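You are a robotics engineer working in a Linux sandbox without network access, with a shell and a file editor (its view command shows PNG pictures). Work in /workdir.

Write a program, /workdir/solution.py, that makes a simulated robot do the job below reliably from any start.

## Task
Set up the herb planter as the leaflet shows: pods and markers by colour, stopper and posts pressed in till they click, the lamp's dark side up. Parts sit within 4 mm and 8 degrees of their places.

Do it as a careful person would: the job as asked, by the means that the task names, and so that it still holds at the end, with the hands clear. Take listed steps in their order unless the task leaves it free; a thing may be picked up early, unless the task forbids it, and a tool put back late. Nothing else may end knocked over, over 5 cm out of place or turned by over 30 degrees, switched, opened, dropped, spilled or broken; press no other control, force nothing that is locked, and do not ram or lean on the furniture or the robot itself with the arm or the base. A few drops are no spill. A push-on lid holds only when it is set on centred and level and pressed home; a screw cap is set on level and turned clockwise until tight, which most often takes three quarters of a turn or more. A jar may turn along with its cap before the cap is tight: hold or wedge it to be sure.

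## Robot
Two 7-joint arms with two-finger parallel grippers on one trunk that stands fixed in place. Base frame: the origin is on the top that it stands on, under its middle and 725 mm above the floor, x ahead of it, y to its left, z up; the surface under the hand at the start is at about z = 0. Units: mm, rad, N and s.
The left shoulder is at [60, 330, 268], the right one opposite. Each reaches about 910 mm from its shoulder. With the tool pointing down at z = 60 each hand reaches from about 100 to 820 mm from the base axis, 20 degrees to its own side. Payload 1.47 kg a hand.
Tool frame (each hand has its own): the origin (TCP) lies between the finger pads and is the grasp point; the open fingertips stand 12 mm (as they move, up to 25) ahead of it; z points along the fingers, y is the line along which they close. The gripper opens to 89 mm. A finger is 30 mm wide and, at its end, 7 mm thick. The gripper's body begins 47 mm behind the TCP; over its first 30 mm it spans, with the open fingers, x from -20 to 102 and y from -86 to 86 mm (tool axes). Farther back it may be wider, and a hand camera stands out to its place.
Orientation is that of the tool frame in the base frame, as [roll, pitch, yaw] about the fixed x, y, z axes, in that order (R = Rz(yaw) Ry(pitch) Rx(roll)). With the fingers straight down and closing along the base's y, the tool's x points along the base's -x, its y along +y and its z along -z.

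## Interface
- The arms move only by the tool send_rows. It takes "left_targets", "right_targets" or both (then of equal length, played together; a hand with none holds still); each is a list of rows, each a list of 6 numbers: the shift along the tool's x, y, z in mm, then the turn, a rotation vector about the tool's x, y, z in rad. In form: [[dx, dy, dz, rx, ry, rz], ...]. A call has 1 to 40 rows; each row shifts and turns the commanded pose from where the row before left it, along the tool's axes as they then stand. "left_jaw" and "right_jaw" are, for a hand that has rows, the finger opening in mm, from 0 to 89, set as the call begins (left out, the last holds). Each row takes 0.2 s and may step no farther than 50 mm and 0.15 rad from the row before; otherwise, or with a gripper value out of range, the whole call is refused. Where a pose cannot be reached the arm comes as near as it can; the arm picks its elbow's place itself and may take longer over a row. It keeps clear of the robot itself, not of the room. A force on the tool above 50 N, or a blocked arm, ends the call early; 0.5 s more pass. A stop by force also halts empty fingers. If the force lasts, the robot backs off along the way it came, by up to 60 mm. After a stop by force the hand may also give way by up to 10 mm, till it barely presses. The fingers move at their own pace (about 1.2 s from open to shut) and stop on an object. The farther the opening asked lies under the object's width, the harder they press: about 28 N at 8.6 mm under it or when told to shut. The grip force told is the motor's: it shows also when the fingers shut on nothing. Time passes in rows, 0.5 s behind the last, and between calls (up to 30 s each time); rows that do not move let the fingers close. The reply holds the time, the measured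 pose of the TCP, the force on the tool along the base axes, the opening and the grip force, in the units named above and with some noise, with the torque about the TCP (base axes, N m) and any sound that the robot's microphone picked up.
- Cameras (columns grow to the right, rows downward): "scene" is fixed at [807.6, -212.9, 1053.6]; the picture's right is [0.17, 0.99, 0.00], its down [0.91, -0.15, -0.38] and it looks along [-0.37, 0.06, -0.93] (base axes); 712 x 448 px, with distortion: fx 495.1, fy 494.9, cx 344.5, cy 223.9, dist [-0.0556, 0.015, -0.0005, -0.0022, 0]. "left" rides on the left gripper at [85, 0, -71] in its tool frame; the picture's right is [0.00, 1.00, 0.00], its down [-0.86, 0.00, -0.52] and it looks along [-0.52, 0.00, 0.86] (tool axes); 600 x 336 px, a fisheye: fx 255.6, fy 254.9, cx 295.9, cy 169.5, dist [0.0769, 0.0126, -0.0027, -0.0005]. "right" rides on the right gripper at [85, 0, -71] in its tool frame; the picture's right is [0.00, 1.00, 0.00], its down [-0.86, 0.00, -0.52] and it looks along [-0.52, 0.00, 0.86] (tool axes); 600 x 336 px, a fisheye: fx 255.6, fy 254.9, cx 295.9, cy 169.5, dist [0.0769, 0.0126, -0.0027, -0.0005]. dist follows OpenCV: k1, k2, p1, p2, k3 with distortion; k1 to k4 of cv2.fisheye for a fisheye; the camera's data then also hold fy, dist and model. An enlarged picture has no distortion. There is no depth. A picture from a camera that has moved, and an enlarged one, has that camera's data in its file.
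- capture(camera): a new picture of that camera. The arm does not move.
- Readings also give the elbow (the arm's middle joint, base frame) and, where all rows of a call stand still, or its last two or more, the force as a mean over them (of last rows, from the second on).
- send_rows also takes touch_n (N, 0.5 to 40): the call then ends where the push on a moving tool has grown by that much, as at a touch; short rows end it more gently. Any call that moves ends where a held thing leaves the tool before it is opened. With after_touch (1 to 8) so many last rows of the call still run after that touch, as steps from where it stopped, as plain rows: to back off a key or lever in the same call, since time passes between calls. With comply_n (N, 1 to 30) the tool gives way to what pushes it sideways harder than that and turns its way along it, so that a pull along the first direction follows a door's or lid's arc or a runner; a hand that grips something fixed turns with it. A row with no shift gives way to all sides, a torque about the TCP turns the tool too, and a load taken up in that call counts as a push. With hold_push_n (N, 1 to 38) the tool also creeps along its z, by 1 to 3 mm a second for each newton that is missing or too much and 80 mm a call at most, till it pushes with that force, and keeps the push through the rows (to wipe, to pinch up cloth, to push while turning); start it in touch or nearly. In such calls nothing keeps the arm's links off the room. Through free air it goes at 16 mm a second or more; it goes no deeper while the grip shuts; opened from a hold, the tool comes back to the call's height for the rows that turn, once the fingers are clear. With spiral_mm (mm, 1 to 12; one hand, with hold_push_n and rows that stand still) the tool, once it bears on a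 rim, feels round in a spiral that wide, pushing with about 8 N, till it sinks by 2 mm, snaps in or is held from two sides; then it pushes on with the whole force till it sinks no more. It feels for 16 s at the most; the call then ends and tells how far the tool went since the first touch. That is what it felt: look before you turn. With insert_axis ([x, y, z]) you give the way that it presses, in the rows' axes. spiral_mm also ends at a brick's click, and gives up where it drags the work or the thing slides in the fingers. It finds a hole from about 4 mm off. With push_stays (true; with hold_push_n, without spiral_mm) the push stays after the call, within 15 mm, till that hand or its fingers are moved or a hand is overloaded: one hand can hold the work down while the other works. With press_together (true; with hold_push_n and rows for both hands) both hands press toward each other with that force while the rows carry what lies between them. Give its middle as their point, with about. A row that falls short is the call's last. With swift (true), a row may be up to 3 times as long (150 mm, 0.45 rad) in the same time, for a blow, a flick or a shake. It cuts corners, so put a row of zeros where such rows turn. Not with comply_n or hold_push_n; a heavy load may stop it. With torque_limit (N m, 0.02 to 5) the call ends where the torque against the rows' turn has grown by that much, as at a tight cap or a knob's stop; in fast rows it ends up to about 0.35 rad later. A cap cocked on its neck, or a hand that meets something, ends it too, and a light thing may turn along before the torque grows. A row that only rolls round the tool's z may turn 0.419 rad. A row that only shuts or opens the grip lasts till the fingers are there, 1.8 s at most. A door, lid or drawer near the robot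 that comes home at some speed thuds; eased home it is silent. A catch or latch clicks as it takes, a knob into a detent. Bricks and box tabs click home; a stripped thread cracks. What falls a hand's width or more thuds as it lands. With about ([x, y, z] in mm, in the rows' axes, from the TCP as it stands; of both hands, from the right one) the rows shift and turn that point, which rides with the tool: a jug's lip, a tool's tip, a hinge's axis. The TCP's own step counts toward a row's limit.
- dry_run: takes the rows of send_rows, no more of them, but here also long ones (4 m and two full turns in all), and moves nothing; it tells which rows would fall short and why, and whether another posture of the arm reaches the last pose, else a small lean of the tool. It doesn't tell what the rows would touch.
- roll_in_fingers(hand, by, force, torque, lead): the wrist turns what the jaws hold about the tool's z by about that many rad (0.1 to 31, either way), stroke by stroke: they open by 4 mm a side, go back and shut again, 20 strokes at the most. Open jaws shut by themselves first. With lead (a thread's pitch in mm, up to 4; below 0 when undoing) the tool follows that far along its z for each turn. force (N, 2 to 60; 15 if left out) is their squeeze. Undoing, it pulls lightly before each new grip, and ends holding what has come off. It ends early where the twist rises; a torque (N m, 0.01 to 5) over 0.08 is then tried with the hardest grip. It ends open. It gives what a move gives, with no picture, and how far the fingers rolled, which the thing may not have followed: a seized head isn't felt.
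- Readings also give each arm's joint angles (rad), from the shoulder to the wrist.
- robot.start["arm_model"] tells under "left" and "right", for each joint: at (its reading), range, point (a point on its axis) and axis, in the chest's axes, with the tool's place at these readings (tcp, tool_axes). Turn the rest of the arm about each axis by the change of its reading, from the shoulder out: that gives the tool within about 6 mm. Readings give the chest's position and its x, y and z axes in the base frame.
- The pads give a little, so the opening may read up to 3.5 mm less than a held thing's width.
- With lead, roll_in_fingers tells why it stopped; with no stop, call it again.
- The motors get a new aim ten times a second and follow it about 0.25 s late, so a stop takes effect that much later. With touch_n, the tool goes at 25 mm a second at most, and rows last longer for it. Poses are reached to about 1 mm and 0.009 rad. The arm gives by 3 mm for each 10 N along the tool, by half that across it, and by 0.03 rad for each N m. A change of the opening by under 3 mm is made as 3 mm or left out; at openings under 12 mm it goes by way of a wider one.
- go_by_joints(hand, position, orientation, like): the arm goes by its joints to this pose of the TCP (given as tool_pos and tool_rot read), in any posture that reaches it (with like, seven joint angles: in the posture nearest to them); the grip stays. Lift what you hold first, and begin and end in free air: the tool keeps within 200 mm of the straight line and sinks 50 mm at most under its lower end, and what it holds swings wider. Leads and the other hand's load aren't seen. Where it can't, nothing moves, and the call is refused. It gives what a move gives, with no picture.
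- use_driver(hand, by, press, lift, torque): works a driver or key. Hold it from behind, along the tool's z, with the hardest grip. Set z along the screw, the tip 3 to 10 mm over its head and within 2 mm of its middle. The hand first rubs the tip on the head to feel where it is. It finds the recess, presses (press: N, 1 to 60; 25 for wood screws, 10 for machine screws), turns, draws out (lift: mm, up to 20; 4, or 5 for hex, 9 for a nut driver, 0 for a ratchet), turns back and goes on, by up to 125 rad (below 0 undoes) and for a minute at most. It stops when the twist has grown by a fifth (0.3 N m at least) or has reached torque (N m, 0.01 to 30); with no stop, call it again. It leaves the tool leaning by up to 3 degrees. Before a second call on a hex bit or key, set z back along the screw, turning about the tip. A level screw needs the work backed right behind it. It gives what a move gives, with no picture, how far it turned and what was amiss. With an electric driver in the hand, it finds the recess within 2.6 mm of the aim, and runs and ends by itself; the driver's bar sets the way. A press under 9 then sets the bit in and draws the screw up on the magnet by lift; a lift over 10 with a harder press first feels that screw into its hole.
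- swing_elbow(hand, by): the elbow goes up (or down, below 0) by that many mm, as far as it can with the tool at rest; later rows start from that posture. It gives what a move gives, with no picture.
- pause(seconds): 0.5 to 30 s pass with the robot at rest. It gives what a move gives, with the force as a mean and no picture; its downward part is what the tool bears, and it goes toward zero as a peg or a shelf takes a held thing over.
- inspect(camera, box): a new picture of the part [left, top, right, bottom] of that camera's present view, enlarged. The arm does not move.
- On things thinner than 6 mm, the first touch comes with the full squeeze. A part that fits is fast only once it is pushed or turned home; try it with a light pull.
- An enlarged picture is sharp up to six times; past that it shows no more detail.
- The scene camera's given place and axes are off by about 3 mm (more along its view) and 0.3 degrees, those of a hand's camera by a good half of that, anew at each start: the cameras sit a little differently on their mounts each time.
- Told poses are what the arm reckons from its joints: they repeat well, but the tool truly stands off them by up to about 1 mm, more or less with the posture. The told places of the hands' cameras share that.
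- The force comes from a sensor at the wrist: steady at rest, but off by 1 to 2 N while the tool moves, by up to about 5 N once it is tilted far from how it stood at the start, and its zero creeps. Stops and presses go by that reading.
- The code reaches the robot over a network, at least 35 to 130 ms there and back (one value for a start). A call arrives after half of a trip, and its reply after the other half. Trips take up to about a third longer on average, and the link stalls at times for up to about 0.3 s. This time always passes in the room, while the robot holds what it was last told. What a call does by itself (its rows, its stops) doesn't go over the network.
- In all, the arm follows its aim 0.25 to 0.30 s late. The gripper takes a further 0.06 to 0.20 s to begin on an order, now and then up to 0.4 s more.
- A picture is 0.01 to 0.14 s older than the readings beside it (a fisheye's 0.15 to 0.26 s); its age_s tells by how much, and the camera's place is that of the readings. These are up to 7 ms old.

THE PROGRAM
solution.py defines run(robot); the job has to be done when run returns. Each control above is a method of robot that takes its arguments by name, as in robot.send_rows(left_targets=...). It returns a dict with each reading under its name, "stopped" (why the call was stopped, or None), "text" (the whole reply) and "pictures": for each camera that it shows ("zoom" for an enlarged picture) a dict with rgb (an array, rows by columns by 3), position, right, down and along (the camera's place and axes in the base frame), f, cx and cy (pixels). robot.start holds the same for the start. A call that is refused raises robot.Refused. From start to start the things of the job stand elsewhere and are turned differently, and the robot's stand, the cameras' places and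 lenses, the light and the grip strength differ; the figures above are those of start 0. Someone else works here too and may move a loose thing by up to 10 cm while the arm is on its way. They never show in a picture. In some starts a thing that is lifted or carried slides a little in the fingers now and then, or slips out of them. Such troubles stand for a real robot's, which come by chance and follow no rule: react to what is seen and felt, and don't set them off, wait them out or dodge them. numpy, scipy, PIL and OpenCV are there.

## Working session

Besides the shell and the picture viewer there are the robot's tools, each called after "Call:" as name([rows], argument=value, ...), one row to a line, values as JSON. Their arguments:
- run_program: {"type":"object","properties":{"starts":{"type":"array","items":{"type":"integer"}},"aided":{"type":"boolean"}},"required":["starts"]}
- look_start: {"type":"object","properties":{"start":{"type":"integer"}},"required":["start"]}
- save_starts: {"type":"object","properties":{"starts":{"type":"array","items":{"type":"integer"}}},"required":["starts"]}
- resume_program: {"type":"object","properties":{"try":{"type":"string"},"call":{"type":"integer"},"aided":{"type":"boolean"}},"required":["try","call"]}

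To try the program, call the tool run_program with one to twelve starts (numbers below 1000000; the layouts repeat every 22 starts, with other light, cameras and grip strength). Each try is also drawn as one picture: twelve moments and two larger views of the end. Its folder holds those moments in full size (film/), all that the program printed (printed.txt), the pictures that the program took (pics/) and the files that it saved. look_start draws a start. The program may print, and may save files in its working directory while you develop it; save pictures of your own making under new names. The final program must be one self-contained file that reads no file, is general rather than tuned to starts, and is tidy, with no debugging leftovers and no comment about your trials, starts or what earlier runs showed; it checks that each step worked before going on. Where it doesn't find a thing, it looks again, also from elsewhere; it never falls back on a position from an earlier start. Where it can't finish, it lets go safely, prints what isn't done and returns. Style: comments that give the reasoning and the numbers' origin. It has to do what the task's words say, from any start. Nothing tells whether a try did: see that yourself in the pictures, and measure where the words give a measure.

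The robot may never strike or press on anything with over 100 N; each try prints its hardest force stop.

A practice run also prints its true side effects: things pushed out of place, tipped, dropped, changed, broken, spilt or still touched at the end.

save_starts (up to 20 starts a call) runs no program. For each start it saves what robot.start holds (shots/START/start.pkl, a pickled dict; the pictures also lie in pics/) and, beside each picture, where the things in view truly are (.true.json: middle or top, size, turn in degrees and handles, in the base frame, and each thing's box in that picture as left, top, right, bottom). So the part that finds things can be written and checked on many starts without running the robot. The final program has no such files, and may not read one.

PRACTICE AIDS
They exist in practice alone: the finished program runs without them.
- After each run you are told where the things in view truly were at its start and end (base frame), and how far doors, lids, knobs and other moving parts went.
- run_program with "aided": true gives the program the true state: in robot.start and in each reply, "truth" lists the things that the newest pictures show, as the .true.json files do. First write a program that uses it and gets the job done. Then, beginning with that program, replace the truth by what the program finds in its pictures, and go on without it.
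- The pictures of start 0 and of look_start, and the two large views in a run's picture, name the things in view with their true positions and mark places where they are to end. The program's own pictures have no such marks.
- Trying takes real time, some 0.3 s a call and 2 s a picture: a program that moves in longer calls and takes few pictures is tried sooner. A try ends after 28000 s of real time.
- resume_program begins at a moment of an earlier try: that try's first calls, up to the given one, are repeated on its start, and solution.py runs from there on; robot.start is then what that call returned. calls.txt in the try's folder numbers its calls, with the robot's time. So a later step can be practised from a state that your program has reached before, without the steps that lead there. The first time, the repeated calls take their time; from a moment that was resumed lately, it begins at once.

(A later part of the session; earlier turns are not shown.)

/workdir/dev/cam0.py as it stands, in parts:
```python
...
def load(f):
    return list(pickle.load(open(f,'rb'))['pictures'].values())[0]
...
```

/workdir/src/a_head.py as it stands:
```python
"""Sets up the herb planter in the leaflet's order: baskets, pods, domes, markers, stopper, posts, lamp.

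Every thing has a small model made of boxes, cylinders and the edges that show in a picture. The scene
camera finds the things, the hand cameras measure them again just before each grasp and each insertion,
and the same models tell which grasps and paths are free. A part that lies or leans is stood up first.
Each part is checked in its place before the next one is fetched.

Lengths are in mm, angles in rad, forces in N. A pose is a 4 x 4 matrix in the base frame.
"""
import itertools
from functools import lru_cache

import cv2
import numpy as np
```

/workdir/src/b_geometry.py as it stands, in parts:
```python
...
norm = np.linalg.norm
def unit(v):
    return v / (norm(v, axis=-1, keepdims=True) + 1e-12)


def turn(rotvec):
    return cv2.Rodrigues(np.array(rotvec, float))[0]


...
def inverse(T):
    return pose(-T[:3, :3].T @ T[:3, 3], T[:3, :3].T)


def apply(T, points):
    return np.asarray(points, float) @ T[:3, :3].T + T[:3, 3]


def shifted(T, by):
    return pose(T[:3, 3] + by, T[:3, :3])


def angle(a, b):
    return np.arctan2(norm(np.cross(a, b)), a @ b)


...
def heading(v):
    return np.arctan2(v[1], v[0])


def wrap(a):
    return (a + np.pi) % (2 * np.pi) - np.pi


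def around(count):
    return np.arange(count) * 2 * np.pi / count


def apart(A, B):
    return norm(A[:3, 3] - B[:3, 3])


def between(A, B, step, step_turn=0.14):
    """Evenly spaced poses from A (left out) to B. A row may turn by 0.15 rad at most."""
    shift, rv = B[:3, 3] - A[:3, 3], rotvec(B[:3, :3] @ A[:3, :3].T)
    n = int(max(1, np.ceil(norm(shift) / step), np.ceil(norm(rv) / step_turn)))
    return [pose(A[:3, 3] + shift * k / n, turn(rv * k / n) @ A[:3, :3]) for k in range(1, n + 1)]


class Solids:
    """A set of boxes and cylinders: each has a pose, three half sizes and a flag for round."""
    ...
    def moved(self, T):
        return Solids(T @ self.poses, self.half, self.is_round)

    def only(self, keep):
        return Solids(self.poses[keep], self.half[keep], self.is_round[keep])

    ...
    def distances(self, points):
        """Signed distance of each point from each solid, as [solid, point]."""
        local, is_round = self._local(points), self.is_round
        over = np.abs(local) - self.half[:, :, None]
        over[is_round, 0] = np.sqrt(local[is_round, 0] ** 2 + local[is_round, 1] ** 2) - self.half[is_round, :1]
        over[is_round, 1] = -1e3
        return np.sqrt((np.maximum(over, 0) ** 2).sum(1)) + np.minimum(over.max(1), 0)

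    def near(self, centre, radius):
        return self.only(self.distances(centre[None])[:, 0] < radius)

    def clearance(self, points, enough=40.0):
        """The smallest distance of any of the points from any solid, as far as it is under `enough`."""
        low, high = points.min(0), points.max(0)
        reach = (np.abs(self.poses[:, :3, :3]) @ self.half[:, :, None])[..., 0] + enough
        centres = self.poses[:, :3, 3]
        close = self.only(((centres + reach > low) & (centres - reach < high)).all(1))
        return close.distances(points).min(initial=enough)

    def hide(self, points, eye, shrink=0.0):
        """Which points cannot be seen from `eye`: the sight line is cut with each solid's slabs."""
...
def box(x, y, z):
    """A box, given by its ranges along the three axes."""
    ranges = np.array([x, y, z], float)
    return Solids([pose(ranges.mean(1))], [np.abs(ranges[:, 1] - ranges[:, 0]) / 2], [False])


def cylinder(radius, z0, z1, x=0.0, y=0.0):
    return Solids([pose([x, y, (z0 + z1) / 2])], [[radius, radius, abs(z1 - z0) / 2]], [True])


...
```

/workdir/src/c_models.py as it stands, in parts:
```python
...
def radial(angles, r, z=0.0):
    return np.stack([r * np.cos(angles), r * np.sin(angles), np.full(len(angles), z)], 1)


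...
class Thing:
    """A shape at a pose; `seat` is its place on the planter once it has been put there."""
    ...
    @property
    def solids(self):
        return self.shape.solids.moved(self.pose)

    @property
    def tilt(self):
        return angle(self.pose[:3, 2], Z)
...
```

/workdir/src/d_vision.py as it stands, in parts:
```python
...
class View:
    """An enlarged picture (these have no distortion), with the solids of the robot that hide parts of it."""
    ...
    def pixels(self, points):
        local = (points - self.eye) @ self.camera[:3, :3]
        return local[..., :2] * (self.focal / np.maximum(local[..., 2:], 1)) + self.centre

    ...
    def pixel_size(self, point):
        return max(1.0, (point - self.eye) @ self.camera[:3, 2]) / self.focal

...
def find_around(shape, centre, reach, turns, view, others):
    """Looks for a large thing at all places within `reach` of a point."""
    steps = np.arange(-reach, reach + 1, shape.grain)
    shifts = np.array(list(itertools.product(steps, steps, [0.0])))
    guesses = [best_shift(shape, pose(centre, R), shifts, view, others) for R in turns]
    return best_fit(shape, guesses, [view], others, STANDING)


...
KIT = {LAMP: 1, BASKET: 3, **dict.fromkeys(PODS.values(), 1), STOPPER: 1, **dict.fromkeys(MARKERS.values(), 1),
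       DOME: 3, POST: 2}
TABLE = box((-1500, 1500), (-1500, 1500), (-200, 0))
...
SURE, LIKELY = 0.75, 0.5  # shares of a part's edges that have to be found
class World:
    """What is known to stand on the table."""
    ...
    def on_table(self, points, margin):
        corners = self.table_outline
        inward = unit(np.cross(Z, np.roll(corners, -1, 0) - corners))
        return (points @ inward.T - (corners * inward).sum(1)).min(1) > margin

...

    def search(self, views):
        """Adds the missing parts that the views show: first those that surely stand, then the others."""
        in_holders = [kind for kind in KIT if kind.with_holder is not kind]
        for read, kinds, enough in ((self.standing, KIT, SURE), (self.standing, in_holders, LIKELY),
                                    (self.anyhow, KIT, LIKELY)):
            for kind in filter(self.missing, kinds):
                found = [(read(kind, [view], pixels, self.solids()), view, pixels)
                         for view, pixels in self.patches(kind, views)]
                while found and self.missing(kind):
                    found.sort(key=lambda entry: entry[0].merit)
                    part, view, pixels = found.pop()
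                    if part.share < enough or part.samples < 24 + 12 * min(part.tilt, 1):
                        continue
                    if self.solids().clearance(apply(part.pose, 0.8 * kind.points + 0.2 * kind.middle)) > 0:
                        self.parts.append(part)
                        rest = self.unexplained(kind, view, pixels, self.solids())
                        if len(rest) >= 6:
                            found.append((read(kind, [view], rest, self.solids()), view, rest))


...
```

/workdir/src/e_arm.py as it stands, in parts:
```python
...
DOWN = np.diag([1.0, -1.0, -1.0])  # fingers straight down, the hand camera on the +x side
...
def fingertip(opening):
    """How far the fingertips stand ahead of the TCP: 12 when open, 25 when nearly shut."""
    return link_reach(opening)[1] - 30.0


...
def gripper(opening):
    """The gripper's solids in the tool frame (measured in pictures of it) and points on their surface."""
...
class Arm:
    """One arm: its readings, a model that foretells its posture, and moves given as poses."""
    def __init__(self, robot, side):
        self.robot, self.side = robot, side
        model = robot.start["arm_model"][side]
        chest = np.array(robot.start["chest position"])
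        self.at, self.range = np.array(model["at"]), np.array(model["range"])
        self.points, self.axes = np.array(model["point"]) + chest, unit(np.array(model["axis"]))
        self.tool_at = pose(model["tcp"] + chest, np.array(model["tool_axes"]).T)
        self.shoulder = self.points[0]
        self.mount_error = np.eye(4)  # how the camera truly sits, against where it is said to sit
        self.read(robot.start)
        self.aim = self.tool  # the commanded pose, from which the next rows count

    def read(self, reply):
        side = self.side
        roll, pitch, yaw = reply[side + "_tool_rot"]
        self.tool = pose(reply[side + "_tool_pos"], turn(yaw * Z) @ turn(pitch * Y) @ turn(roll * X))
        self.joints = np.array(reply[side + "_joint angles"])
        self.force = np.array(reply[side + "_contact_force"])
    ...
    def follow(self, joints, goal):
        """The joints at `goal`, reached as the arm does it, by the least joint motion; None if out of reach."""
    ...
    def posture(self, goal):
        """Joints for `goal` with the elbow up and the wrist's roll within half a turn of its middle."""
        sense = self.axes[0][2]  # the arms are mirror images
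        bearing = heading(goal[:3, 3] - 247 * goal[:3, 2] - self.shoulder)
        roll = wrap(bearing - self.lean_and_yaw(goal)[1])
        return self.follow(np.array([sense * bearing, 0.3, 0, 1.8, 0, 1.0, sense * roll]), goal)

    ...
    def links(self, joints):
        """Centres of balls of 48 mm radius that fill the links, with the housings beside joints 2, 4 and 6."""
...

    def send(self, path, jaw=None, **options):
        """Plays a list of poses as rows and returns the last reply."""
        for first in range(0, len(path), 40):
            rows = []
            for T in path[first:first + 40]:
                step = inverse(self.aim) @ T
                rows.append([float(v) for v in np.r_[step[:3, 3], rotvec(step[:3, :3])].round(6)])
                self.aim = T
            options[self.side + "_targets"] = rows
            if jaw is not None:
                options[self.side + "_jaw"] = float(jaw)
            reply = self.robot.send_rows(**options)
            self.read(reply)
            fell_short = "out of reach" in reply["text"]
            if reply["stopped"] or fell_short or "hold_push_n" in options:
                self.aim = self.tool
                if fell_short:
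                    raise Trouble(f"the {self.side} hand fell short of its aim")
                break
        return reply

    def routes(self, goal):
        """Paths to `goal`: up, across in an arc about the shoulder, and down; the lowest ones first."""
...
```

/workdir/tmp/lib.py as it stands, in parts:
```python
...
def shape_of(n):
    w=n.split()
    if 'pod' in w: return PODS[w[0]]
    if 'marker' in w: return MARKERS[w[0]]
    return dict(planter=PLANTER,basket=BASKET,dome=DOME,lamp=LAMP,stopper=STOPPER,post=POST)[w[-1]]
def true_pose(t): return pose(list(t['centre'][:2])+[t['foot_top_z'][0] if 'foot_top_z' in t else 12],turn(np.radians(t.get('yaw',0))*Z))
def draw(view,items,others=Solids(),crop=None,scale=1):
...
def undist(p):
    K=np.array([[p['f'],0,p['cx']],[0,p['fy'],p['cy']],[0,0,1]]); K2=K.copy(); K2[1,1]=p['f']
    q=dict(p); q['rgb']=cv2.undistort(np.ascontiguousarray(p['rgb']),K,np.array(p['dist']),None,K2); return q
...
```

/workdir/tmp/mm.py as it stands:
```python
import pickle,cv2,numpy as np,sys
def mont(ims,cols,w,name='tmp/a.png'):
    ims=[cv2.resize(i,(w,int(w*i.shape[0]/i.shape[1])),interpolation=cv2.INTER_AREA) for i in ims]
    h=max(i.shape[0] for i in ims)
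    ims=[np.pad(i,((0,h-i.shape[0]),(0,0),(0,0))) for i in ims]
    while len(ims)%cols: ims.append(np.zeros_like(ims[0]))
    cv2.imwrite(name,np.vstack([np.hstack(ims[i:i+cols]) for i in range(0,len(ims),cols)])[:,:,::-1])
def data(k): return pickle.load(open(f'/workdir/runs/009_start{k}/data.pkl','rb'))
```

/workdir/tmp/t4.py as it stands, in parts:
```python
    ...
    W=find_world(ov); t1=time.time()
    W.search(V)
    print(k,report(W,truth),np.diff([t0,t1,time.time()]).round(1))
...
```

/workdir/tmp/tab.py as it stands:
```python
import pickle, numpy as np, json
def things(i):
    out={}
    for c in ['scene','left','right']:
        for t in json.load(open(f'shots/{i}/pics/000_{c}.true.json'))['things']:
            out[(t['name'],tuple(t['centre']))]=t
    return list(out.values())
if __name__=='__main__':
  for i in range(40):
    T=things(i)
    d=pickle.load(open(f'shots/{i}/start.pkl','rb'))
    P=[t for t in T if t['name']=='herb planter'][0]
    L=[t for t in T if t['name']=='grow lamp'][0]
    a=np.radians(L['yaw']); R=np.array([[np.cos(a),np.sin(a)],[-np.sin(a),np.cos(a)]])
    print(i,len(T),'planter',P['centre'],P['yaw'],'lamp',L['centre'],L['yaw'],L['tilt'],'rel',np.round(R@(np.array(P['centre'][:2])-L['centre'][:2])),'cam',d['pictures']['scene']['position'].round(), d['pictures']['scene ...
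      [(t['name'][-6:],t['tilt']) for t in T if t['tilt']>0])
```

```bash
cd /workdir && python3 - <<'E'
s=open('src/d_vision.py').read()
s=s.replace("found.sort(key=lambda entry: entry[0].merit)","found.sort(key=lambda entry: entry[0].merit + 0.2 * entry[0].samples)  # half hidden ones last")
s=s.replace('''    def search(self, views):
        """Adds the missing parts that the views show: first those that surely stand, then the others."""
        in_holders = [kind for kind in KIT if kind.with_holder is not kind]
        for read, kinds, enough in ((self.standing, KIT, SURE), (self.standing, in_holders, LIKELY),
                                    (self.anyhow, KIT, LIKELY)):
''','''    def search(self, views, unheld):
        """Adds the missing parts that the views show: first those that surely stand, then the others.

        Any long edge looks like a lying post, so only the kinds in `unheld` are sought outside their holders.
        """
        in_holders = [kind for kind in KIT if kind.with_holder is not kind]
        for read, kinds, enough in ((self.standing, KIT, SURE), (self.standing, in_holders, LIKELY),
                                    (self.anyhow, [k for k in KIT if k in unheld or k not in in_holders], LIKELY)):
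''')
open('src/d_vision.py','w').write(s)
s=open('src/e_arm.py').read()
s=s.replace('''        self.aim = self.tool  # the commanded pose, from which the next rows count
''','''        self.aim = self.tool  # the commanded pose, from which the next rows count
        self.load, self.load_pose = None, None  # the part in the fingers, and its pose in the tool frame
        # Out to the side, the hand hides nothing from the scene camera and clears the leaflet (270 mm high).
        outward = np.sign(self.shoulder[1])
        self.rest = pose([380, 560 * outward, 380], turn(0.3 * outward * Z) @ DOWN)
        self.column = cylinder(66, 0, 215, *self.shoulder[:2])
''')
s=s.replace('''    def send(self''','''    def solids(self):
        balls = [cylinder(50, z - 45, z + 45, x, y) for x, y, z in self.links(self.joints)]
        return sum(balls, self.column + gripper(round(self.opening))[0].moved(self.tool))

    def send(self''')
open('src/e_arm.py','w').write(s)
s=open('src/a_head.py').read()
s=s.replace('from functools','from collections import namedtuple\nfrom functools')
open('src/a_head.py','w').write(s)
E
sed -i 's/W.search(V)/W.search(V,())/' tmp/t4.py
cat > src/f_planner.py <<'E'
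# ---------------------------------------------------------------------------------------- planning

# Each part's width between the pads, and the heights on it at which it may be held, the best one first.
# The fingertips reach 10 mm past that point. The stopper's 22 leaves them 2 mm above the planter.
GRIPS = {BASKET: (44, (34, 22, 10)), DOME: (52, (24, 16)), STOPPER: (30, (22, 12)), POST: (16, (100, 65, 35)),
         LAMP: (36, (6, 13)), **dict.fromkeys(PODS.values(), (36, (40, 24, 10))),
         **dict.fromkeys(MARKERS.values(), (6, (72,)))}
PAST = 10.0
WIDER_TO_GRASP, WIDER_TO_RELEASE = 16, 10
STAND_OFF = 75.0  # from so far back the hand camera sees a part whole, clear of the fingers
OVER_SEAT = 25.0  # a held part is looked at when it is so far above what it goes into


class Seat:
    """Where a part is to go: a pose in the frame of the thing `on`.

    `depth` is the way from first contact to home. A part that `slides` may be let go once it is a third
    of the way in, as the fingers cannot follow it down; one that `clicks` has to be pressed.
    """

    def __init__(self, kind, on, T, depth=0.0, slides=False, clicks=False):
        self.kind, self.on, self.local, self.depth, self.slides, self.clicks = kind, on, T, depth, slides, clicks
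        self.part = None

    @property
    def pose(self):
        return self.on.pose @ self.local


def leaflet_steps(planter, herbs):
    """The seats in the leaflet's order. The holes end on the planter's black base, 30 mm up."""
    def seats(kinds, places, z, depth, **how):
        return [Seat(kind, planter, pose([*at, z]), depth, **how) for kind, at in zip(kinds, places)]

    return (seats([BASKET] * 3, WELLS, 30, 30, slides=True)
            + seats([PODS[herb] for herb in herbs], WELLS, 33, 41, slides=True)
            + seats([DOME] * 3, WELLS, 60, 21)
            + seats([MARKERS[herb] for herb in herbs], MARKER_HOLES, 30, 30)
            + seats([STOPPER], [FILLER], 50, 10, clicks=True)
            + seats([POST] * 2, POST_HOLES, 30, 30, clicks=True)
            + seats([LAMP], [np.mean(POST_HOLES, 0)], 150, 14))


# A pose for one arm's tool, what it costs, and whatever else goes with it.
Choice = namedtuple("Choice", "cost arm tool detail")
NO_CHOICE = Choice(np.inf, None, None, None)


def backed(T, distance):
    return shifted(T, -distance * T[:3, 2])


def cheapest(choices, extra_cost, bound=np.inf):
    """The best choice under `bound`. `extra_cost` is slow, so it is asked only where it can matter."""
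    best = NO_CHOICE
    for choice in sorted(choices, key=lambda choice: choice.cost):
        if choice.cost >= min(bound, best.cost - 0.03):
            break
        cost = choice.cost + extra_cost(choice)
        if cost < min(bound, best.cost):
            best = choice._replace(cost=cost)
    return best


class Planner:
    """Chooses grasps, viewpoints and paths that are in reach and clear of everything known."""

    def __init__(self, world, arms):
        self.world, self.arms = world, arms
        self.failed = []  # choices that did not work out
        self.unseen = box((-1500, 1500), (-1500, 1500), (0, 150))  # till all parts are found: a post's height

    def ground(self):
        return TABLE + self.world.board.solids

    def obstacles(self, arm, *without):
        other = next(other for other in self.arms if other is not arm)
        return self.world.solids(arm.load, *without) + self.unseen + arm.column + other.solids()

    def choice(self, arm, T, cost=0.0, detail=None):
        """Costs a tool pose: best is an upright hand, the wrist's roll near its middle, the arm half bent."""
        wrist = T[:3, 3] - 247 * T[:3, 2] - arm.shoulder
        if T[2, 2] > -0.1 or norm(wrist) > 770:
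            return NO_CHOICE
        lean = np.arccos(min(1.0, -T[2, 2]))
        roll = wrap(heading(wrist) - heading(T[:2, 0] + [-T[1, 1], T[0, 1]]))
        stretch = max(0.0, norm(wrist) - 540, 300 - norm(wrist[:2])) / 100
        repeats = sum(old.arm is arm and apart(old.tool, T) < 25 and np.abs(old.tool - T)[:3, :3].max() < 0.3
                      for old in self.failed)
        return Choice(cost + 1.2 * lean ** 2 + 0.3 * lean + 0.01 * roll ** 4 + 0.2 * stretch ** 2 + 2 * repeats,
                      arm, T, detail)

    def strain(self, arm, poses, opening, obstacles):
        """The added cost of tight room at these poses; infinite if the hand would touch or cannot get there."""
        points = np.vstack([apply(T, gripper(opening)[1]) for T in poses])
        room = obstacles.clearance(points, 15)
        if room < 2.5 or self.ground().clearance(points, 5) < 2:
            return np.inf
        for T in (poses[0], poses[-1]):
            joints = arm.posture(T)
            if joints is None or not self.links_clear(arm, joints, obstacles + self.ground(), 14):
                return np.inf
        return 1.5 * (1 - room / 15) ** 2

    @staticmethod
    def links_clear(arm, joints, solids, margin):
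        solids = solids.only(norm(solids.poses[:, :2, 3] - arm.shoulder[:2], axis=1) > 1)  # not its own column
        return solids.clearance(arm.links(joints), 70) > 48 + margin

    def route(self, arm, goal, opening):
        """The lowest path to `goal` that keeps 18 mm from all things; straight up or down, 1 mm will do."""
        points = gripper(round(max(opening, arm.opening)))[1]
        if arm.load:
            points = np.vstack([points, apply(arm.load_pose, arm.load.kind.points)])
        solids = self.obstacles(arm) + self.ground()
        ends = [(T, min(1.0, solids.clearance(apply(T, points)) - 1)) for T in (arm.aim, goal)]

        def is_free(A, B):
            margin = min([18.0] + [least for T, least in ends if norm((A - T)[:2, 3]) + norm((B - T)[:2, 3]) < 0.01
                                   and np.allclose(A[:3, :3], B[:3, :3], atol=1e-4)])
            return margin < -3 or solids.clearance(np.vstack([apply(T, points) for T in between(A, B, 20)]), 19) > margin

        for path in arm.routes(goal):
            if all(map(is_free, [arm.aim] + path, path)):
                joints = arm.joints
                for T in path:
                    joints = arm.follow(joints, T)
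                    if joints is None or not self.links_clear(arm, joints, solids, 6):
                        break
                else:
                    return path
        return None

    def viewpoint(self, arms, thing, preference=lambda sight: 0.0, rolls=(0.0,)):
        """A pose from which a hand camera sees the thing; `preference` costs the direction from it to the camera."""
        choices, points = [], apply(thing.pose, thing.kind.points)
        others = self.world.solids(thing)
        for arm, distance, lean, yaw in itertools.product(arms, (125, 170, 230), (0, 0.3, 0.6, 0.9), around(12)):
            outward = unit((thing.middle - arm.shoulder) * [1, 1, 0])
            T = backed(pose(thing.middle, turn(lean * np.cross(outward, Z)) @ turn(yaw * Z) @ DOWN), distance)
            eye = apply(T, HAND_CAMERA)
            cost = distance / 300 + 0.3 * (arm.aim is arm.rest) + preference(unit(eye - thing.middle))
            choices.append(self.choice(arm, T, cost, eye))

        def extra_cost(choice):
            poses = [backed(choice.tool, -20) @ pose(R=turn(roll * Z)) for roll in rolls]
            return (3 * others.hide(points, choice.detail).mean()
                    + self.strain(choice.arm, poses, 80, self.obstacles(choice.arm)))

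        return cheapest(choices, extra_cost)

    def way_out(self, part):
        """The sideways shift, if any, after which the part can rise freely (it may stand partly under the lamp)."""
        points = apply(part.pose, part.kind.points)
        others = self.world.solids(part).near(part.middle, 200)
        least = np.minimum(others.distances(points).min(1) - 1.5, 2.0)
        for shift in [0 * X, *radial(around(12), 10), *radial(around(12), 20), *radial(around(12), 40)]:
            steps = [shift / 2, shift] + [shift + z * Z for z in (8, 16, 28, 42, 60)]
            if (others.distances(np.vstack([points + step for step in steps])).min(1) > least).all():
                return shift
        return 0 * X

    def pick(self, arm, part, grip, shift, bound):
        """The best turn about the part's axis of a grip (the tool's pose in the part's frame)."""
        kind, obstacles = part.kind, self.obstacles(arm, part) + part.kind.holder.moved(part.pose).only(
            np.full(len(part.kind.holder.half), part.shape is not part.kind))
        level = heading(part.pose[2, :2]) if kind.is_round else 0.0  # at this turn the fingers close level
        choices = [self.choice(arm, part.pose @ pose(R=turn((level + a) * Z)) @ grip)
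                   for a in around(24 if kind.is_round else 2 if kind is LAMP else 1)]

        def extra_cost(choice):
            poses = [backed(choice.tool, d) for d in (-2.5, 20, 45, STAND_OFF)]  # shutting, the tips go 2.5 mm on
            poses += [shifted(choice.tool, shift + z * Z) for z in (0, 40, 110)]
            return self.strain(arm, poses, GRIPS[kind][0] + WIDER_TO_GRASP, obstacles)

        return cheapest(choices, extra_cost, bound)

    def place(self, arm, part, grip, seat, bound=np.inf):
        """The best tool pose for letting go at the seat; its detail is the part's pose there, in the seat's frame."""
        kind, obstacles = part.kind, self.obstacles(arm, part)
        opening = GRIPS[kind][0] + WIDER_TO_RELEASE
        early = max(0.0, seat.depth + 2.5 - apply(grip, gripper(GRIPS[kind][0])[1])[:, 2].min()) * seat.slides
        if early > 0.67 * seat.depth:
            return NO_CHOICE
        ends = [pose(early * Z, turn(a * Z)) for a in around(24 if kind.is_round else 2 if kind is LAMP else 1)]
        choices = [self.choice(arm, seat.pose @ end @ grip, early / 50, end) for end in ends]

        def extra_cost(choice):
            poses = [backed(choice.tool, d) for d in (1, 25, STAND_OFF)]
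            poses += [shifted(choice.tool, z * Z) for z in (25, seat.depth - early + OVER_SEAT + 25)]
            return self.strain(arm, poses, opening, obstacles) / 2

        return cheapest(choices, extra_cost, bound)

    def transfer(self, part, seats):
        """The best grasp of the part with which it can be put on one of the seats; its detail is that seat."""
        (width, heights), best, shift = GRIPS[part.kind], NO_CHOICE, self.way_out(part)
        leans = sorted(np.arange(-11, 13) * np.pi / 12, key=abs)
        sides = (0.0,) if part.kind.is_round or part.kind is LAMP else (0.0, np.pi)
        for lean, height, side, arm in itertools.product(leans, heights, sides, self.arms):
            grip = backed(pose(height * Z, turn(side * Z) @ DOWN @ turn(lean * Y)), fingertip(width) - PAST)
            cost = 0.4 * heights.index(height) + 0.15 * (arm.aim is arm.rest)
            least_lean = max(abs(abs(lean) - part.tilt), min(abs(abs(lean) - angle(s.pose[:3, 2], Z)) for s in seats))
            if least_lean > 1.4 or cost + 1.2 * least_lean ** 2 > best.cost:
                continue
            if part.kind.solids.clearance(apply(grip, gripper(width + WIDER_TO_GRASP)[1])) < 4:
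                continue
            pick = self.pick(arm, part, grip, shift, best.cost - cost)
            for seat in seats if pick.arm else ():
                total = cost + pick.cost + self.place(arm, part, grip, seat, best.cost - cost - pick.cost).cost
                if total < best.cost:
                    best = pick._replace(cost=total, detail=seat)
        return best

    def free_spots(self, part):
        """Some roomy places on the board or the table, away from their edges; those near the planter first."""
        world = self.world
        spots = apply(world.board.pose, list(itertools.product(range(-560, 561, 20), range(-140, 241, 20), [0])))
        margin = world.board.margin(spots)
        spots[:, 2] = BOARD_TOP * (margin > 0)
        spots = spots[(np.abs(margin + 10) > part.kind.size.max() / 2 + 25) & world.on_table(spots, 75)]
        others = sum((arm.column for arm in self.arms), world.solids(part))
        room = others.distances(spots + 35 * Z).min(0) - part.kind.size.max() / 2
        worth = np.minimum(room, 70) - 0.1 * norm(spots - world.planter.middle, axis=1)
        chosen = []
        for i in np.argsort(-worth):
            if room[i] > 18 and all(norm(spots[i] - spot) > 90 for spot in chosen):
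                chosen.append(spots[i])
        return chosen[:8]

    def rests(self, part, R):
        """Seats on the free spots for the part turned by R."""
        low = (part.kind.points @ R[2]).min()
        board = self.world.board
        return [Seat(part.kind, board, inverse(board.pose) @ pose(spot - R @ part.kind.middle * [1, 1, 0] - low * Z, R))
                for spot in self.free_spots(part)]

    def next_move(self, part, seat):
        """A grasp that takes the part to its seat, or else to a place from which it can be taken there."""
        direct = self.transfer(part, [seat])
        if direct.cost < 4 or part.kind is LAMP:
            return direct
        standing = self.rests(part, np.eye(3)) if part.kind.with_holder is part.kind else []
        lying = [rest for a in around(6) for rest in self.rests(part, turn(a * Z) @ turn(np.pi / 2 * Y))[:4]]
        best = direct
        for rests in (standing, lying if part.tilt > 1 else []):
            here, onward = (part.shape, part.pose), {}
            for rest in rests:
                part.shape, part.pose = part.kind, rest.pose
                onward[rest] = self.transfer(part, [seat]).cost
            part.shape, part.pose = here
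            good = [rest for rest in sorted(rests, key=onward.get)[:6] if onward[rest] < 4]
            first = self.transfer(part, good) if good else NO_CHOICE
            if first.arm and first.cost + 1 < best.cost:
                best = first._replace(cost=first.cost + 1)
            if best.cost < 4:
                break
        return best


E
sed -i 's|^DOWN = np.diag(\[1.0, -1.0, -1.0\]).*|&\nHAND_CAMERA = np.array([85.0, 0, -71])|' src/e_arm.py
cat > tmp/t7.py <<'E'
from lib import *
from tab import things
class R_: pass
def true_world(k):
    truth=things(k); d=pickle.load(open(f'shots/{k}/start.pkl','rb')); r=R_(); r.start=d
    arms=[Arm(r,s) for s in('left','right')]
    Lt=true_pose([t for t in truth if t['name']=='grow lamp'][0]); Pt=true_pose([t for t in truth if t['name']=='herb planter'][0])
    B=Thing(BOARD,Lt@pose([0,-85,-52]))
    try: F=pickle.load(open(f'tmp/fix{k}.pkl','rb'))
    except FileNotFoundError:
        ov=View(undist(d['pictures']['scene']),np.eye(4),arms[0].solids()+arms[1].solids())
        L=find_around(LEAFLET,apply(B.pose,[0,220,0]),250,[B.pose[:3,:3]@turn(a*Z)@turn(LEAFLET_SLOPE*X) for a in np.arange(-.6,.61,.05)],ov,Solids())
        F=dict(leaflet=L.pose,table=apply(B.pose,[[-600,-180,0],[420,-180,0],[420,500,0],[-600,500,0]])); pickle.dump(F,open(f'tmp/fix{k}.pkl','wb'))
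    W=World(Thing(PLANTER,Pt),B,Thing(LEAFLET,F['leaflet']),F['table'])
    for t in truth:
        if t['name']=='herb planter' or 'post' in t['name']: continue
        sh=shape_of(t['name']).with_holder; T=true_pose(t); c=np.array(t['centre'])
        if t['tilt']>0:
            u=apply(inverse(B.pose),c); o=np.abs(u[:2])-[340,150]; i=o.argmax(); out=B.pose[:3,i]*np.sign(u[i])
            R=turn(np.radians(t['tilt'])*np.cross(Z,out)); T=pose(c-R@sh.middle,R)
        W.parts.append(Thing(sh,T))
    W.parts+=[Thing(POST.with_holder,Lt@pose([u,30,-40])) for u in(-180,200)]
    for a in arms: a.aim=a.tool=a.rest; a.joints=a.posture(a.rest)
    return W,arms
if __name__=='__main__':
  for k in (map(int,sys.argv[1:]) if sys.argv[1:] else range(22)):
    W,arms=true_world(k); P=Planner(W,arms); P.unseen=Solids(); t0=time.time(); out=[]
    def go(a,T,op):
        for o in arms:
            if o is not a and o.aim is not o.rest and T is not a.rest: go(o,o.rest,60)
        p=P.route(a,T,op)
        if p is None: out.append('NOROUTE')
        a.aim=a.tool=T; j=a.posture(T); a.joints=a.joints if j is None else j; a.opening=op
    for seat in leaflet_steps(W.planter,HERBS):
        c=[p for p in W.parts if p.kind is seat.kind and not p.seat]
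        if not c: out.append('-'); continue
        p=min(c,key=lambda p:p.tilt+norm(p.middle-seat.pose[:3,3])/1000)
        for it in range(3):
            m=P.next_move(p,seat)
            if not m.arm: out.append(f'FAIL {p.kind.name} {apply(inverse(W.board.pose),p.middle).round()} t{p.tilt:.1f}'); break
            a=m.arm; w=GRIPS[p.kind][0]; sh=P.way_out(p); go(a,backed(m.tool,STAND_OFF),w+16)
            g=inverse(p.pose)@m.tool
            if p.shape is not p.kind: W.empty_holders+=p.kind.holder.moved(p.pose)
            p.shape=p.kind; a.load=p; a.load_pose=inverse(g); a.aim=shifted(m.tool,sh+40*Z); a.opening=w
            pl=P.place(a,p,g,m.detail)
            go(a,shifted(pl.tool,(m.detail.depth-pl.detail[2,3]+OVER_SEAT)*Z),w); a.load=None; a.aim=backed(pl.tool,STAND_OFF); p.pose=m.detail.pose
            l=[int(round(np.degrees(angle(T[:3,2],-Z)))) for T in(m.tool,pl.tool)]
            out.append(a.side[0].upper()+(f'[{p.kind.name[-6:]} {m.cost:.1f} {l[0]}/{l[1]}'+(' stage' if m.detail is not seat else '')+(' shift' if sh.any() else '')+']' if m.cost>2.2 or max(l)>30 or sh.any() else ''))
            if m.detail is seat: break
        p.pose=seat.pose; p.seat=seat; p.shape=p.kind
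    print(k,' '.join(out),round(time.time()-t0,1),flush=True)
E
python3 tmp/t7.py
```

```text
0 R R R R[basket 3.2 30/60] R R R R R R R R R R R R R 32.1
1 R R R R R R R R R R R R R R R R 7.8
2 R R R R[basket 2.7 45/45] R R R R R L L L L L FAIL stopper [-300.  200.   10.] t0.0 L L L 56.3
3 R R R R R R R R R NOROUTE R R L L L L FAIL lamp [ 0. 85. 58.] t0.0 5.7
4 R R R R R R R R R R R L NOROUTE L L L L 5.9
5 R R R R R R R R L L L L L FAIL stopper [-320.  200.   10.] t0.0 L L L 37.8
6 R R R R R R R R R R R R R R R R 4.7
7 R R R R R R R R R NOROUTE R R L L L L L 6.3
8 R R R R R R R L L L L L NOROUTE L FAIL stopper [-260.   60.   22.] t0.0 L L L 37.8
9 R R R R R[basket 3.1 30/60] R R R R R R R R R R R R R 70.3
10 R R R R R R R L L L L L L L L L 5.6
11 R R R R R R R L L L L L L L L L 7.0
12 R R R R R R R R R R R R R R R R 4.8
13 FAIL basket [-269.  100.   34.] t0.0 L L[basket 3.0 45/45] L L L L L L L L L L L L L 8.4
14 R R R R R R R R L L L L NOROUTE L FAIL stopper [-240.  200.   10.] t0.0 L L R 31.8
15 R R R R R R R R R R R R R R R R 4.6
16 R R R R R R R L L L L L L FAIL stopper [-320.  200.   10.] t0.0 L L L 36.0
17 R R R R[basket 2.7 45/45] R R R FAIL dome [-45. 124.  30.] t0.0 L L L L L L L L L L 40.7
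18 L L[basket 3.0 45/45] R R R[basket 3.0 30/60] L L L L L L L L L L L L L 64.6
19 R R R[basket 2.9 30/60] R R R R R R R R R R R R R 5.6
20 R R R R R R R R L L L L L L L R R 9.1
21 R R R R R R R R R R R R R R R R 5.8
```

```bash
cd /workdir && python3 - <<'E'
s=open('src/e_arm.py').read()
s=s.replace('''    def solids(self):
        balls = [cylinder(50, z - 45, z + 45, x, y) for x, y, z in self.links(self.joints)]
        return sum(balls, self.column + gripper(round(self.opening))[0].moved(self.tool))
''','''    def solids(self, joints, tool):
        balls = [cylinder(50, z - 45, z + 45, x, y) for x, y, z in self.links(joints)]
        return sum(balls, self.column + gripper(round(self.opening))[0].moved(tool))
''').replace('''*self.shoulder[:2])
''','''*self.shoulder[:2])
        self.resting_solids = self.solids(self.posture(self.rest), self.rest)
''')
open('src/e_arm.py','w').write(s)
s=open('src/f_planner.py').read()
s=s.replace("other.solids()","other.resting_solids")
open('src/f_planner.py','w').write(s)
E
sed -i 's/arms\[0\].solids()+arms\[1\].solids()/sum((a.solids(a.joints,a.tool) for a in arms),Solids())/' tmp/t7.py
cat > tmp/t8.py <<'E'
from t7 import *
ims=[]
for k in (13,3,7,4,8,2):
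    W,arms=true_world(k); d=pickle.load(open(f'shots/{k}/start.pkl','rb')); r=R_(); r.start=d
    ov=View(undist(d['pictures']['scene']),np.eye(4),Solids()); im=draw(ov,[(t.shape,t.pose) for t in [W.leaflet,W.board]])
    for s in('left','right'):
        a=Arm(r,s)
        for p in a.links(a.joints): cv2.circle(im,tuple(ov.pixels(p).astype(int)),int(48/ov.pixel_size(p)),(255,0,0),1)
    ims.append(im)
    print(k,(inverse(W.board.pose)@W.planter.pose)[:2,3],round(heading((inverse(W.board.pose)@W.planter.pose)[:,0]),2),[p.middle for p in W.parts if p.kind is BASKET])
mont(ims,3,640)
E
python3 tmp/t8.py
```

```text
13 [  1.19 -35.03] 0.0 [array([850., 175.,  34.]), array([869.,  82.,  34.]), array([803.,  81.,  34.])]
3 [-2.48 -2.06] 0.05 [array([ 405., -424.,   22.]), array([ 484., -428.,   22.]), array([ 349., -284.,   34.])]
7 [  1. -35.] 0.0 [array([ 572., -349.,   34.]), array([ 427., -435.,   22.]), array([ 389., -268.,   34.])]
4 [  0.09 -35.02] -0.0 [array([ 505., -429.,   22.]), array([ 427., -424.,   22.]), array([ 388., -276.,   34.])]
8 [ -0.91 -35.03] -0.0 [array([ 547., -405.,   34.]), array([ 436., -503.,   22.]), array([ 545., -339.,   34.])]
2 [  0.19 -35.07] -0.0 [array([ 548., -344.,   34.]), array([ 462., -442.,   22.]), array([ 306., -320.,   21.])]
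```

View /workdir/tmp/a.png

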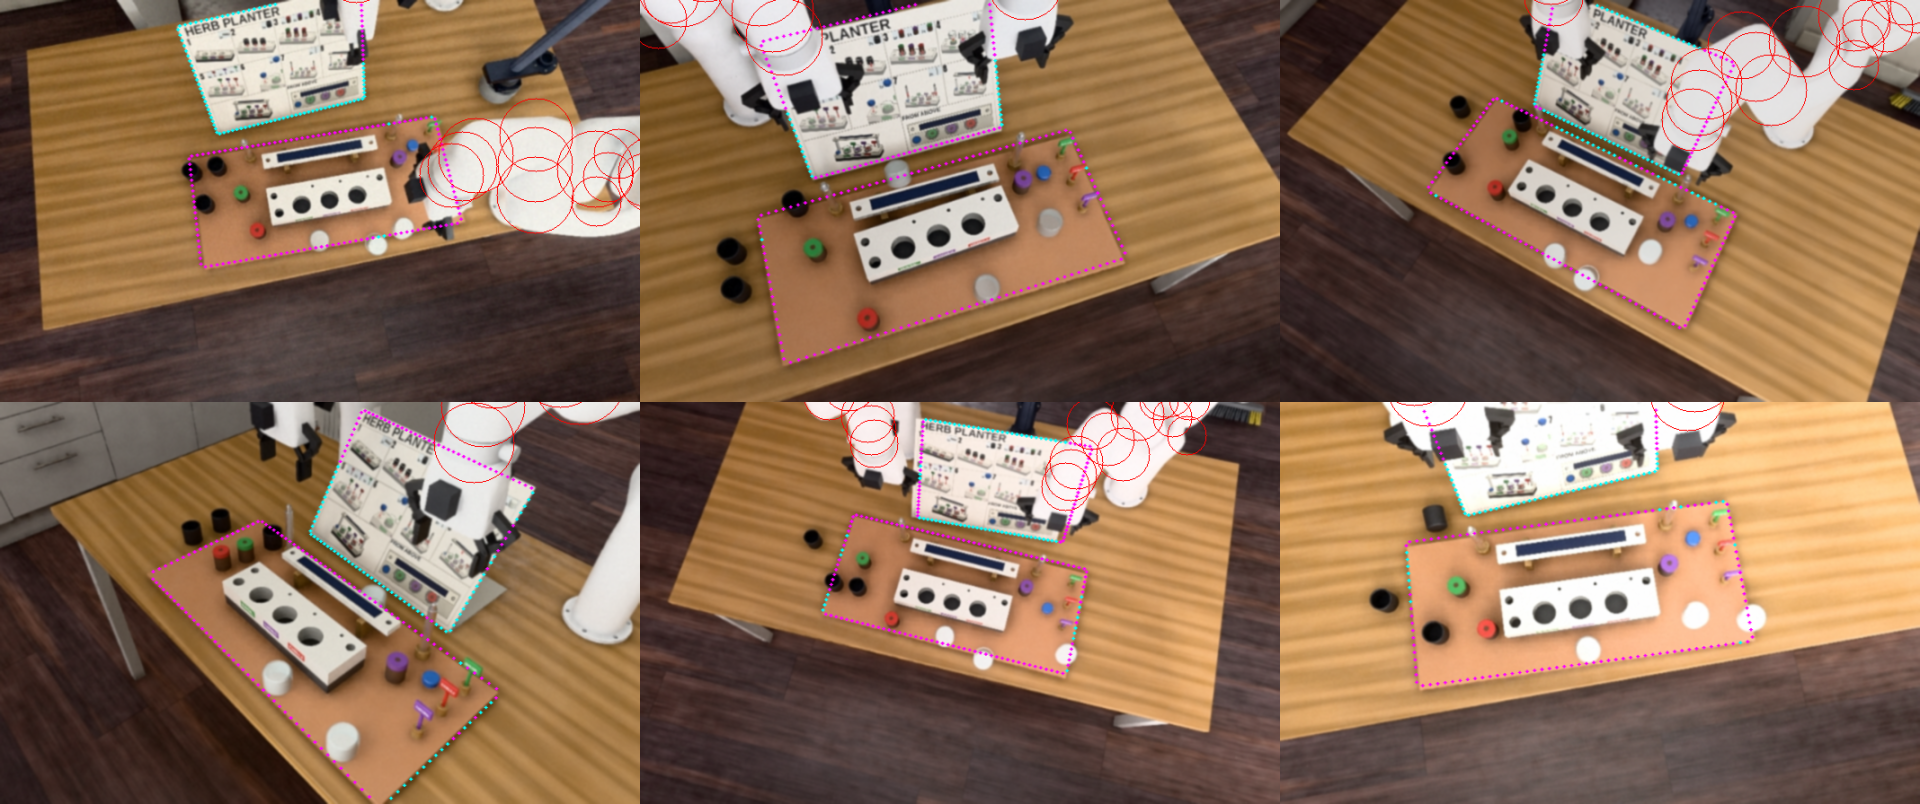

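```bash
cd /workdir && cat >> tmp/lib.py <<'E'
def wire(im,view,solids,col=(0,0,255),scale=1):
    for T,h,r in zip(solids.poses,solids.half,solids.is_round):
        base=radial(around(24),1) if r else np.array([[1,1,0],[1,-1,0],[-1,-1,0],[-1,1,0]])
        lo,hi=[(view.pixels(apply(T,(base+z*Z)*h))*scale*16).clip(-1e6,1e6).astype(np.int32) for z in(-1,1)]
        cv2.polylines(im,[lo,hi]+([] if r else list(np.stack([lo,hi],1))),True,col,1,cv2.LINE_AA,4)
    return im
E
cat > tmp/t8.py <<'E'
from lib import *
ims=[]
for k in (17,4):
    d=data(k); truth=d['start']['truth']; Lt=true_pose([t for t in truth if t['name']=='grow lamp'][0])
    H=[x for x in d['D'] if x['tag']=='hover']; C=[x for x in d['D'] if x['tag']=='calib']
    for x in (H[:2] if k==17 else [C[0]]):
        v=View(x['pic'],np.eye(4),Solids()); f=Fit(LAMP,Lt,[v],Solids(),STANDING*[.03,.03,1,1,1,1])
        ims.append(wire(draw(v,[]),v,LAMP.holder.moved(f.pose)))
mont(ims,3,600)
E
python3 tmp/t8.py
```

```text
(no output)
```

View /workdir/tmp/a.png

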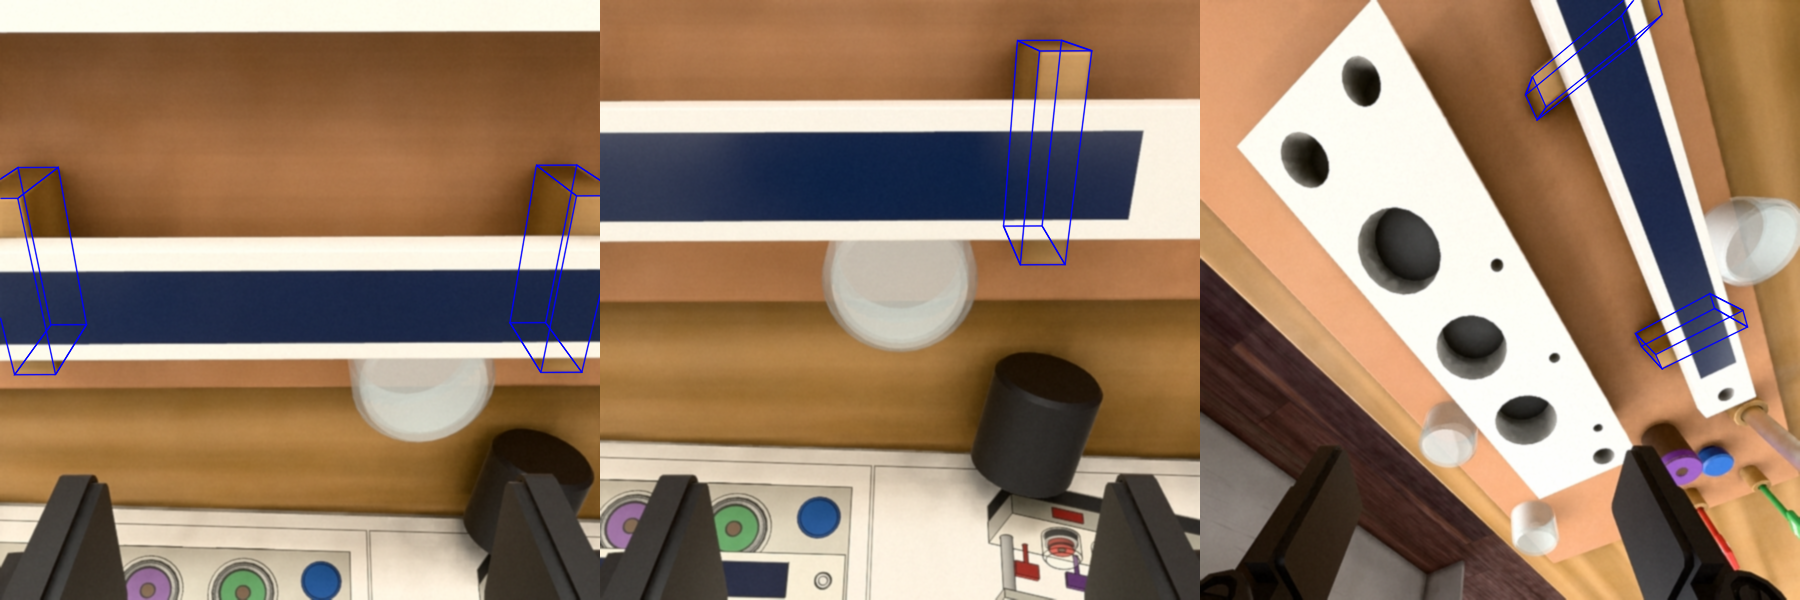

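```bash
cd /workdir && python3 - <<'E'
s=open('src/f_planner.py').read()
a=s.index("# Each part's width"); b=s.index('STAND_OFF =')
s=s[:a]+'''# Each part's width between the pads, and the points (x, z) on it at which it may be held, the best one
# first. The fingertips reach 10 mm past that point; the stopper's 22 leaves them 2 mm above the planter.
GRIPS = {BASKET: (44, [(0, 34), (0, 22), (9, 34), (-9, 34), (0, 10)]),
         DOME: (52, [(0, 24), (9, 24), (-9, 24), (0, 15)]),
         STOPPER: (30, [(0, 22), (0, 14)]), POST: (16, [(0, 100), (0, 65), (0, 45)]),
         LAMP: (36, [(0, 6), (0, 13), (35, 9), (-35, 9), (68, 6), (-68, 6)]),
         **dict.fromkeys(PODS.values(), (36, [(0, 40), (0, 24), (9, 40), (-9, 40), (0, 10)])),
         **dict.fromkeys(MARKERS.values(), (6, [(0, 72)]))}
PAST = 10.0
WIDER_TO_GRASP, WIDER_TO_RELEASE = (18, 9), 10  # the fingers open less where room is short
GOOD_ENOUGH = 3.6  # about the cost of a hand that leans by 45 degrees at both ends of a carry, in tight room
'''+s[b:]
s=s.replace('''NO_CHOICE = Choice(np.inf, None, None, None)
''','''NO_CHOICE = Choice(np.inf, None, None, None)
Move = namedtuple("Move", "part seat opening")
''')
a=s.index("    def pick("); b=s.index('    def place(')
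s=s[:a]+'''    def pick(self, arm, part, grip, shift, obstacles, bound):
        """The best turn about the part's axis of a grip (the tool's pose in the part's frame), with its opening."""
        kind = part.kind
        level = heading(part.pose[2, :2]) if kind.is_round else 0.0  # at this turn the fingers close level
        choices = [self.choice(arm, part.pose @ pose(R=turn((level + a) * Z)) @ grip) for a in like_turns(kind)]
        choices = [choice._replace(cost=choice.cost + 0.5 * i, detail=GRIPS[kind][0] + wider)
                   for choice in choices for i, wider in enumerate(WIDER_TO_GRASP)]

        def extra_cost(choice):
            advance = fingertip(GRIPS[kind][0]) - fingertip(choice.detail)
            poses = [backed(choice.tool, d) for d in (-advance, 20, 45, STAND_OFF)]
            poses += [shifted(choice.tool, shift + z * Z) for z in (0, 40, 100)]
            return self.strain(arm, poses, choice.detail, obstacles)

        return cheapest(choices, extra_cost, bound)

'''+s[b:]
s=s.replace("for a in around(24 if kind.is_round else 2 if kind is LAMP else 1)]","for a in like_turns(kind)]")
s=s.replace('''def cheapest(''','''def like_turns(kind):
    """The turns about its z that leave a part as it was; a marker has its name on one side only."""
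    return around(24 if kind.is_round else 2 if kind is LAMP else 1)


def cheapest(''')
s=s.replace('''    def place(self, arm, part, grip, seat, bound=np.inf):''','''    def place(self, arm, grip, seat, obstacles, bound=np.inf):''').replace('''        kind, obstacles = part.kind, self.obstacles(arm, part)
        opening =''','''        kind = seat.kind
        opening =''')
a=s.index("    def transfer("); b=s.index('    def free_spots(')
s=s[:a]+'''    def transfer(self, part, seats, bound=12.0):
        """The best grasp of the part with which it can be put on one of the seats."""
        kind, best, shift = part.kind, NO_CHOICE, self.way_out(part)
        width, holds = GRIPS[kind]
        holder = kind.holder.moved(part.pose) if part.shape is not kind else Solids()
        obstacles = {arm: self.obstacles(arm, part) + holder for arm in self.arms}
        leans = sorted(np.arange(-11, 13) * np.pi / 12, key=lambda lean: abs(abs(lean) - part.tilt / 2))
        sides = (0.0, np.pi) if len(like_turns(kind)) == 1 else (0.0,)
        for (rank, (x, z)), lean, side, arm in itertools.product(enumerate(holds), leans, sides, self.arms):
            cost = 0.4 * min(rank, 1) + 0.05 * rank + 0.15 * (arm.aim is arm.rest)
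            at_pick, at_seat = (lean_cost(abs(abs(lean) - angle(T[:3, 2], Z))) for T in (part.pose, seats[0].pose))
            if cost + at_pick + at_seat >= bound:
                continue
            grip = backed(pose([x, 0, z], turn(side * Z) @ DOWN @ turn(lean * Y)), fingertip(width) - PAST)
            if kind.solids.clearance(apply(grip, gripper(width + 10)[1])) < 4:
                continue
            pick = self.pick(arm, part, grip, shift, obstacles[arm], bound - cost - at_seat)
            for seat in seats if pick.arm else ():
                total = cost + pick.cost + self.place(arm, grip, seat, obstacles[arm], bound - cost - pick.cost).cost
                if total < bound:
                    best, bound = pick._replace(cost=total, detail=Move(part, seat, pick.detail)), total - 0.03
        return best

'''+s[b:]
s=s.replace("cost + 1.2 * lean ** 2 + 0.3 * lean + 0.01","cost + lean_cost(lean) + 0.01").replace('''def like_turns''','''def lean_cost(lean):
    return 1.2 * lean ** 2 + 0.3 * lean


def like_turns''')
a=s.index("    def next_move(")
s=s[:a]+'''    def next_move(self, parts, seat):
        """A grasp that takes one of the parts to the seat, or to a place from which it can be taken there."""
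        direct = NO_CHOICE
        for part in sorted(parts, key=lambda part: part.tilt):
            direct = min(direct, self.transfer(part, [seat], min(direct.cost, 8)), key=lambda choice: choice.cost)
        for part in parts if direct.cost > GOOD_ENOUGH and seat.kind is not LAMP else ():
            standing = self.rests(part, np.eye(3)) if part.kind.with_holder is part.kind else []
            lying = [self.rests(part, turn(a * Z) @ turn(np.pi / 2 * X))[:4] for a in around(6 if part.tilt > 1 else 0)]
            for rests in (standing, list(itertools.chain(*zip(*lying)))):
                first = self.transfer(part, rests, min(direct.cost - 1, 8)) if rests else NO_CHOICE
                for rest in [first.detail.seat] + rests if first.arm else ():
                    here, part.pose = part.pose, rest.pose
                    onward = self.transfer(part, [seat], GOOD_ENOUGH)
                    part.pose = here
                    move = self.transfer(part, [rest], first.cost + 1) if onward.arm else NO_CHOICE
                    if move.arm:
                        return move
        return direct


'''
s=s.replace('''        points = np.vstack([apply(T, gripper(opening)[1]) for T in poses])
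        room = obstacles.clearance(points, 15)
        if room < 2.5 or self.ground().clearance(points, 5) < 2:
            return np.inf
''','''        room, points = 15.0, gripper(opening)[1]
        if self.ground().clearance(apply(poses[0], points), 5) < 2:
            return np.inf
        for T in poses:
            room = obstacles.clearance(apply(T, points), room)
            if room < 2.5:
                return np.inf
''')
open('src/f_planner.py','w').write(s)
s=open('tmp/t7.py').read()
s=s.replace("m=P.next_move(p,seat)","m=P.next_move(c,seat)").replace("a=m.arm; w=","p,st,op=m.detail; a=m.arm; w=").replace("w+16","op").replace("P.place(a,p,g,m.detail)","P.place(a,g,st,P.obstacles(a))").replace("m.detail.","st.").replace("m.detail is","st is").replace("out.append('NOROUTE')","out.append('NOROUTE'+('rest' if T is a.rest else 'load' if a.load else '')); pickle.dump((W,arms,P,a,T,op),open('tmp/nr.pkl','wb'))")
open('tmp/t7.py','w').write(s)
E
export OMP_NUM_THREADS=1 OPENBLAS_NUM_THREADS=1; (python3 tmp/t7.py 0 1 2 3 4 5 6 7 8 9 10 > tmp/o1 2>&1 &  python3 tmp/t7.py 11 12 13 14 15 16 17 18 19 20 21 > tmp/o2 2>&1; wait); cat tmp/o1 tmp/o2
```

```text
0 R R R R[basket 3.0 30/60] R R R R R R R R R R R R R 5.6
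1 R R R R R R R R NOROUTE NOROUTEload R R R R R R R R 4.6
2 R R R R[basket 3.6 45/45] R R R R L L L L L R R L L 6.8
3 R R R R R R R L L L L L L R L L 3.9
4 R R R R R R R L L L L L NOROUTEload L R L L 3.9
5 R R R R R R R L L L L L R R L L 3.3
6 R R R R R R R R R R R R R R R R 5.0
7 R R R R L R R L L L L L L R L L 4.2
8 R R R R R R R L L L L L R R R R 3.4
9 R R R R[basket 3.5 30/60] R R R R R R R R R R R R R 6.9
10 R R R R L R L L L L L L L R L L 3.6
11 R R R R L R L L L L L L L L L L 4.2
12 R R R R R R R R L R R R R R R R 4.3
13 L NOROUTEload L[basket 2.9 15/15] L[basket 3.0 45/45] L L L L L L L L L L L L L 7.2
14 R R R R R R R R L R R R R R R R 4.2
15 R R R R R R R R R R R R R R R R 4.7
16 R R R R L R R L L L L L R R L L 6.5
17 R R R R[basket 2.7 45/45] R L R L L L[dome 1.2 15/15 shift] L L L L R L L 8.2
18 L L[basket 3.0 45/45] R NOROUTE R[basket 2.9 45/45] L L L L L L L L L L L L L 9.0
19 R R R[basket 2.9 30/60] R R R R R L R L L R R R R 4.5
20 R R R R L R L L R L L L L L R R 3.3
21 R R R R R R R R L L L L L R R R 5.0
```

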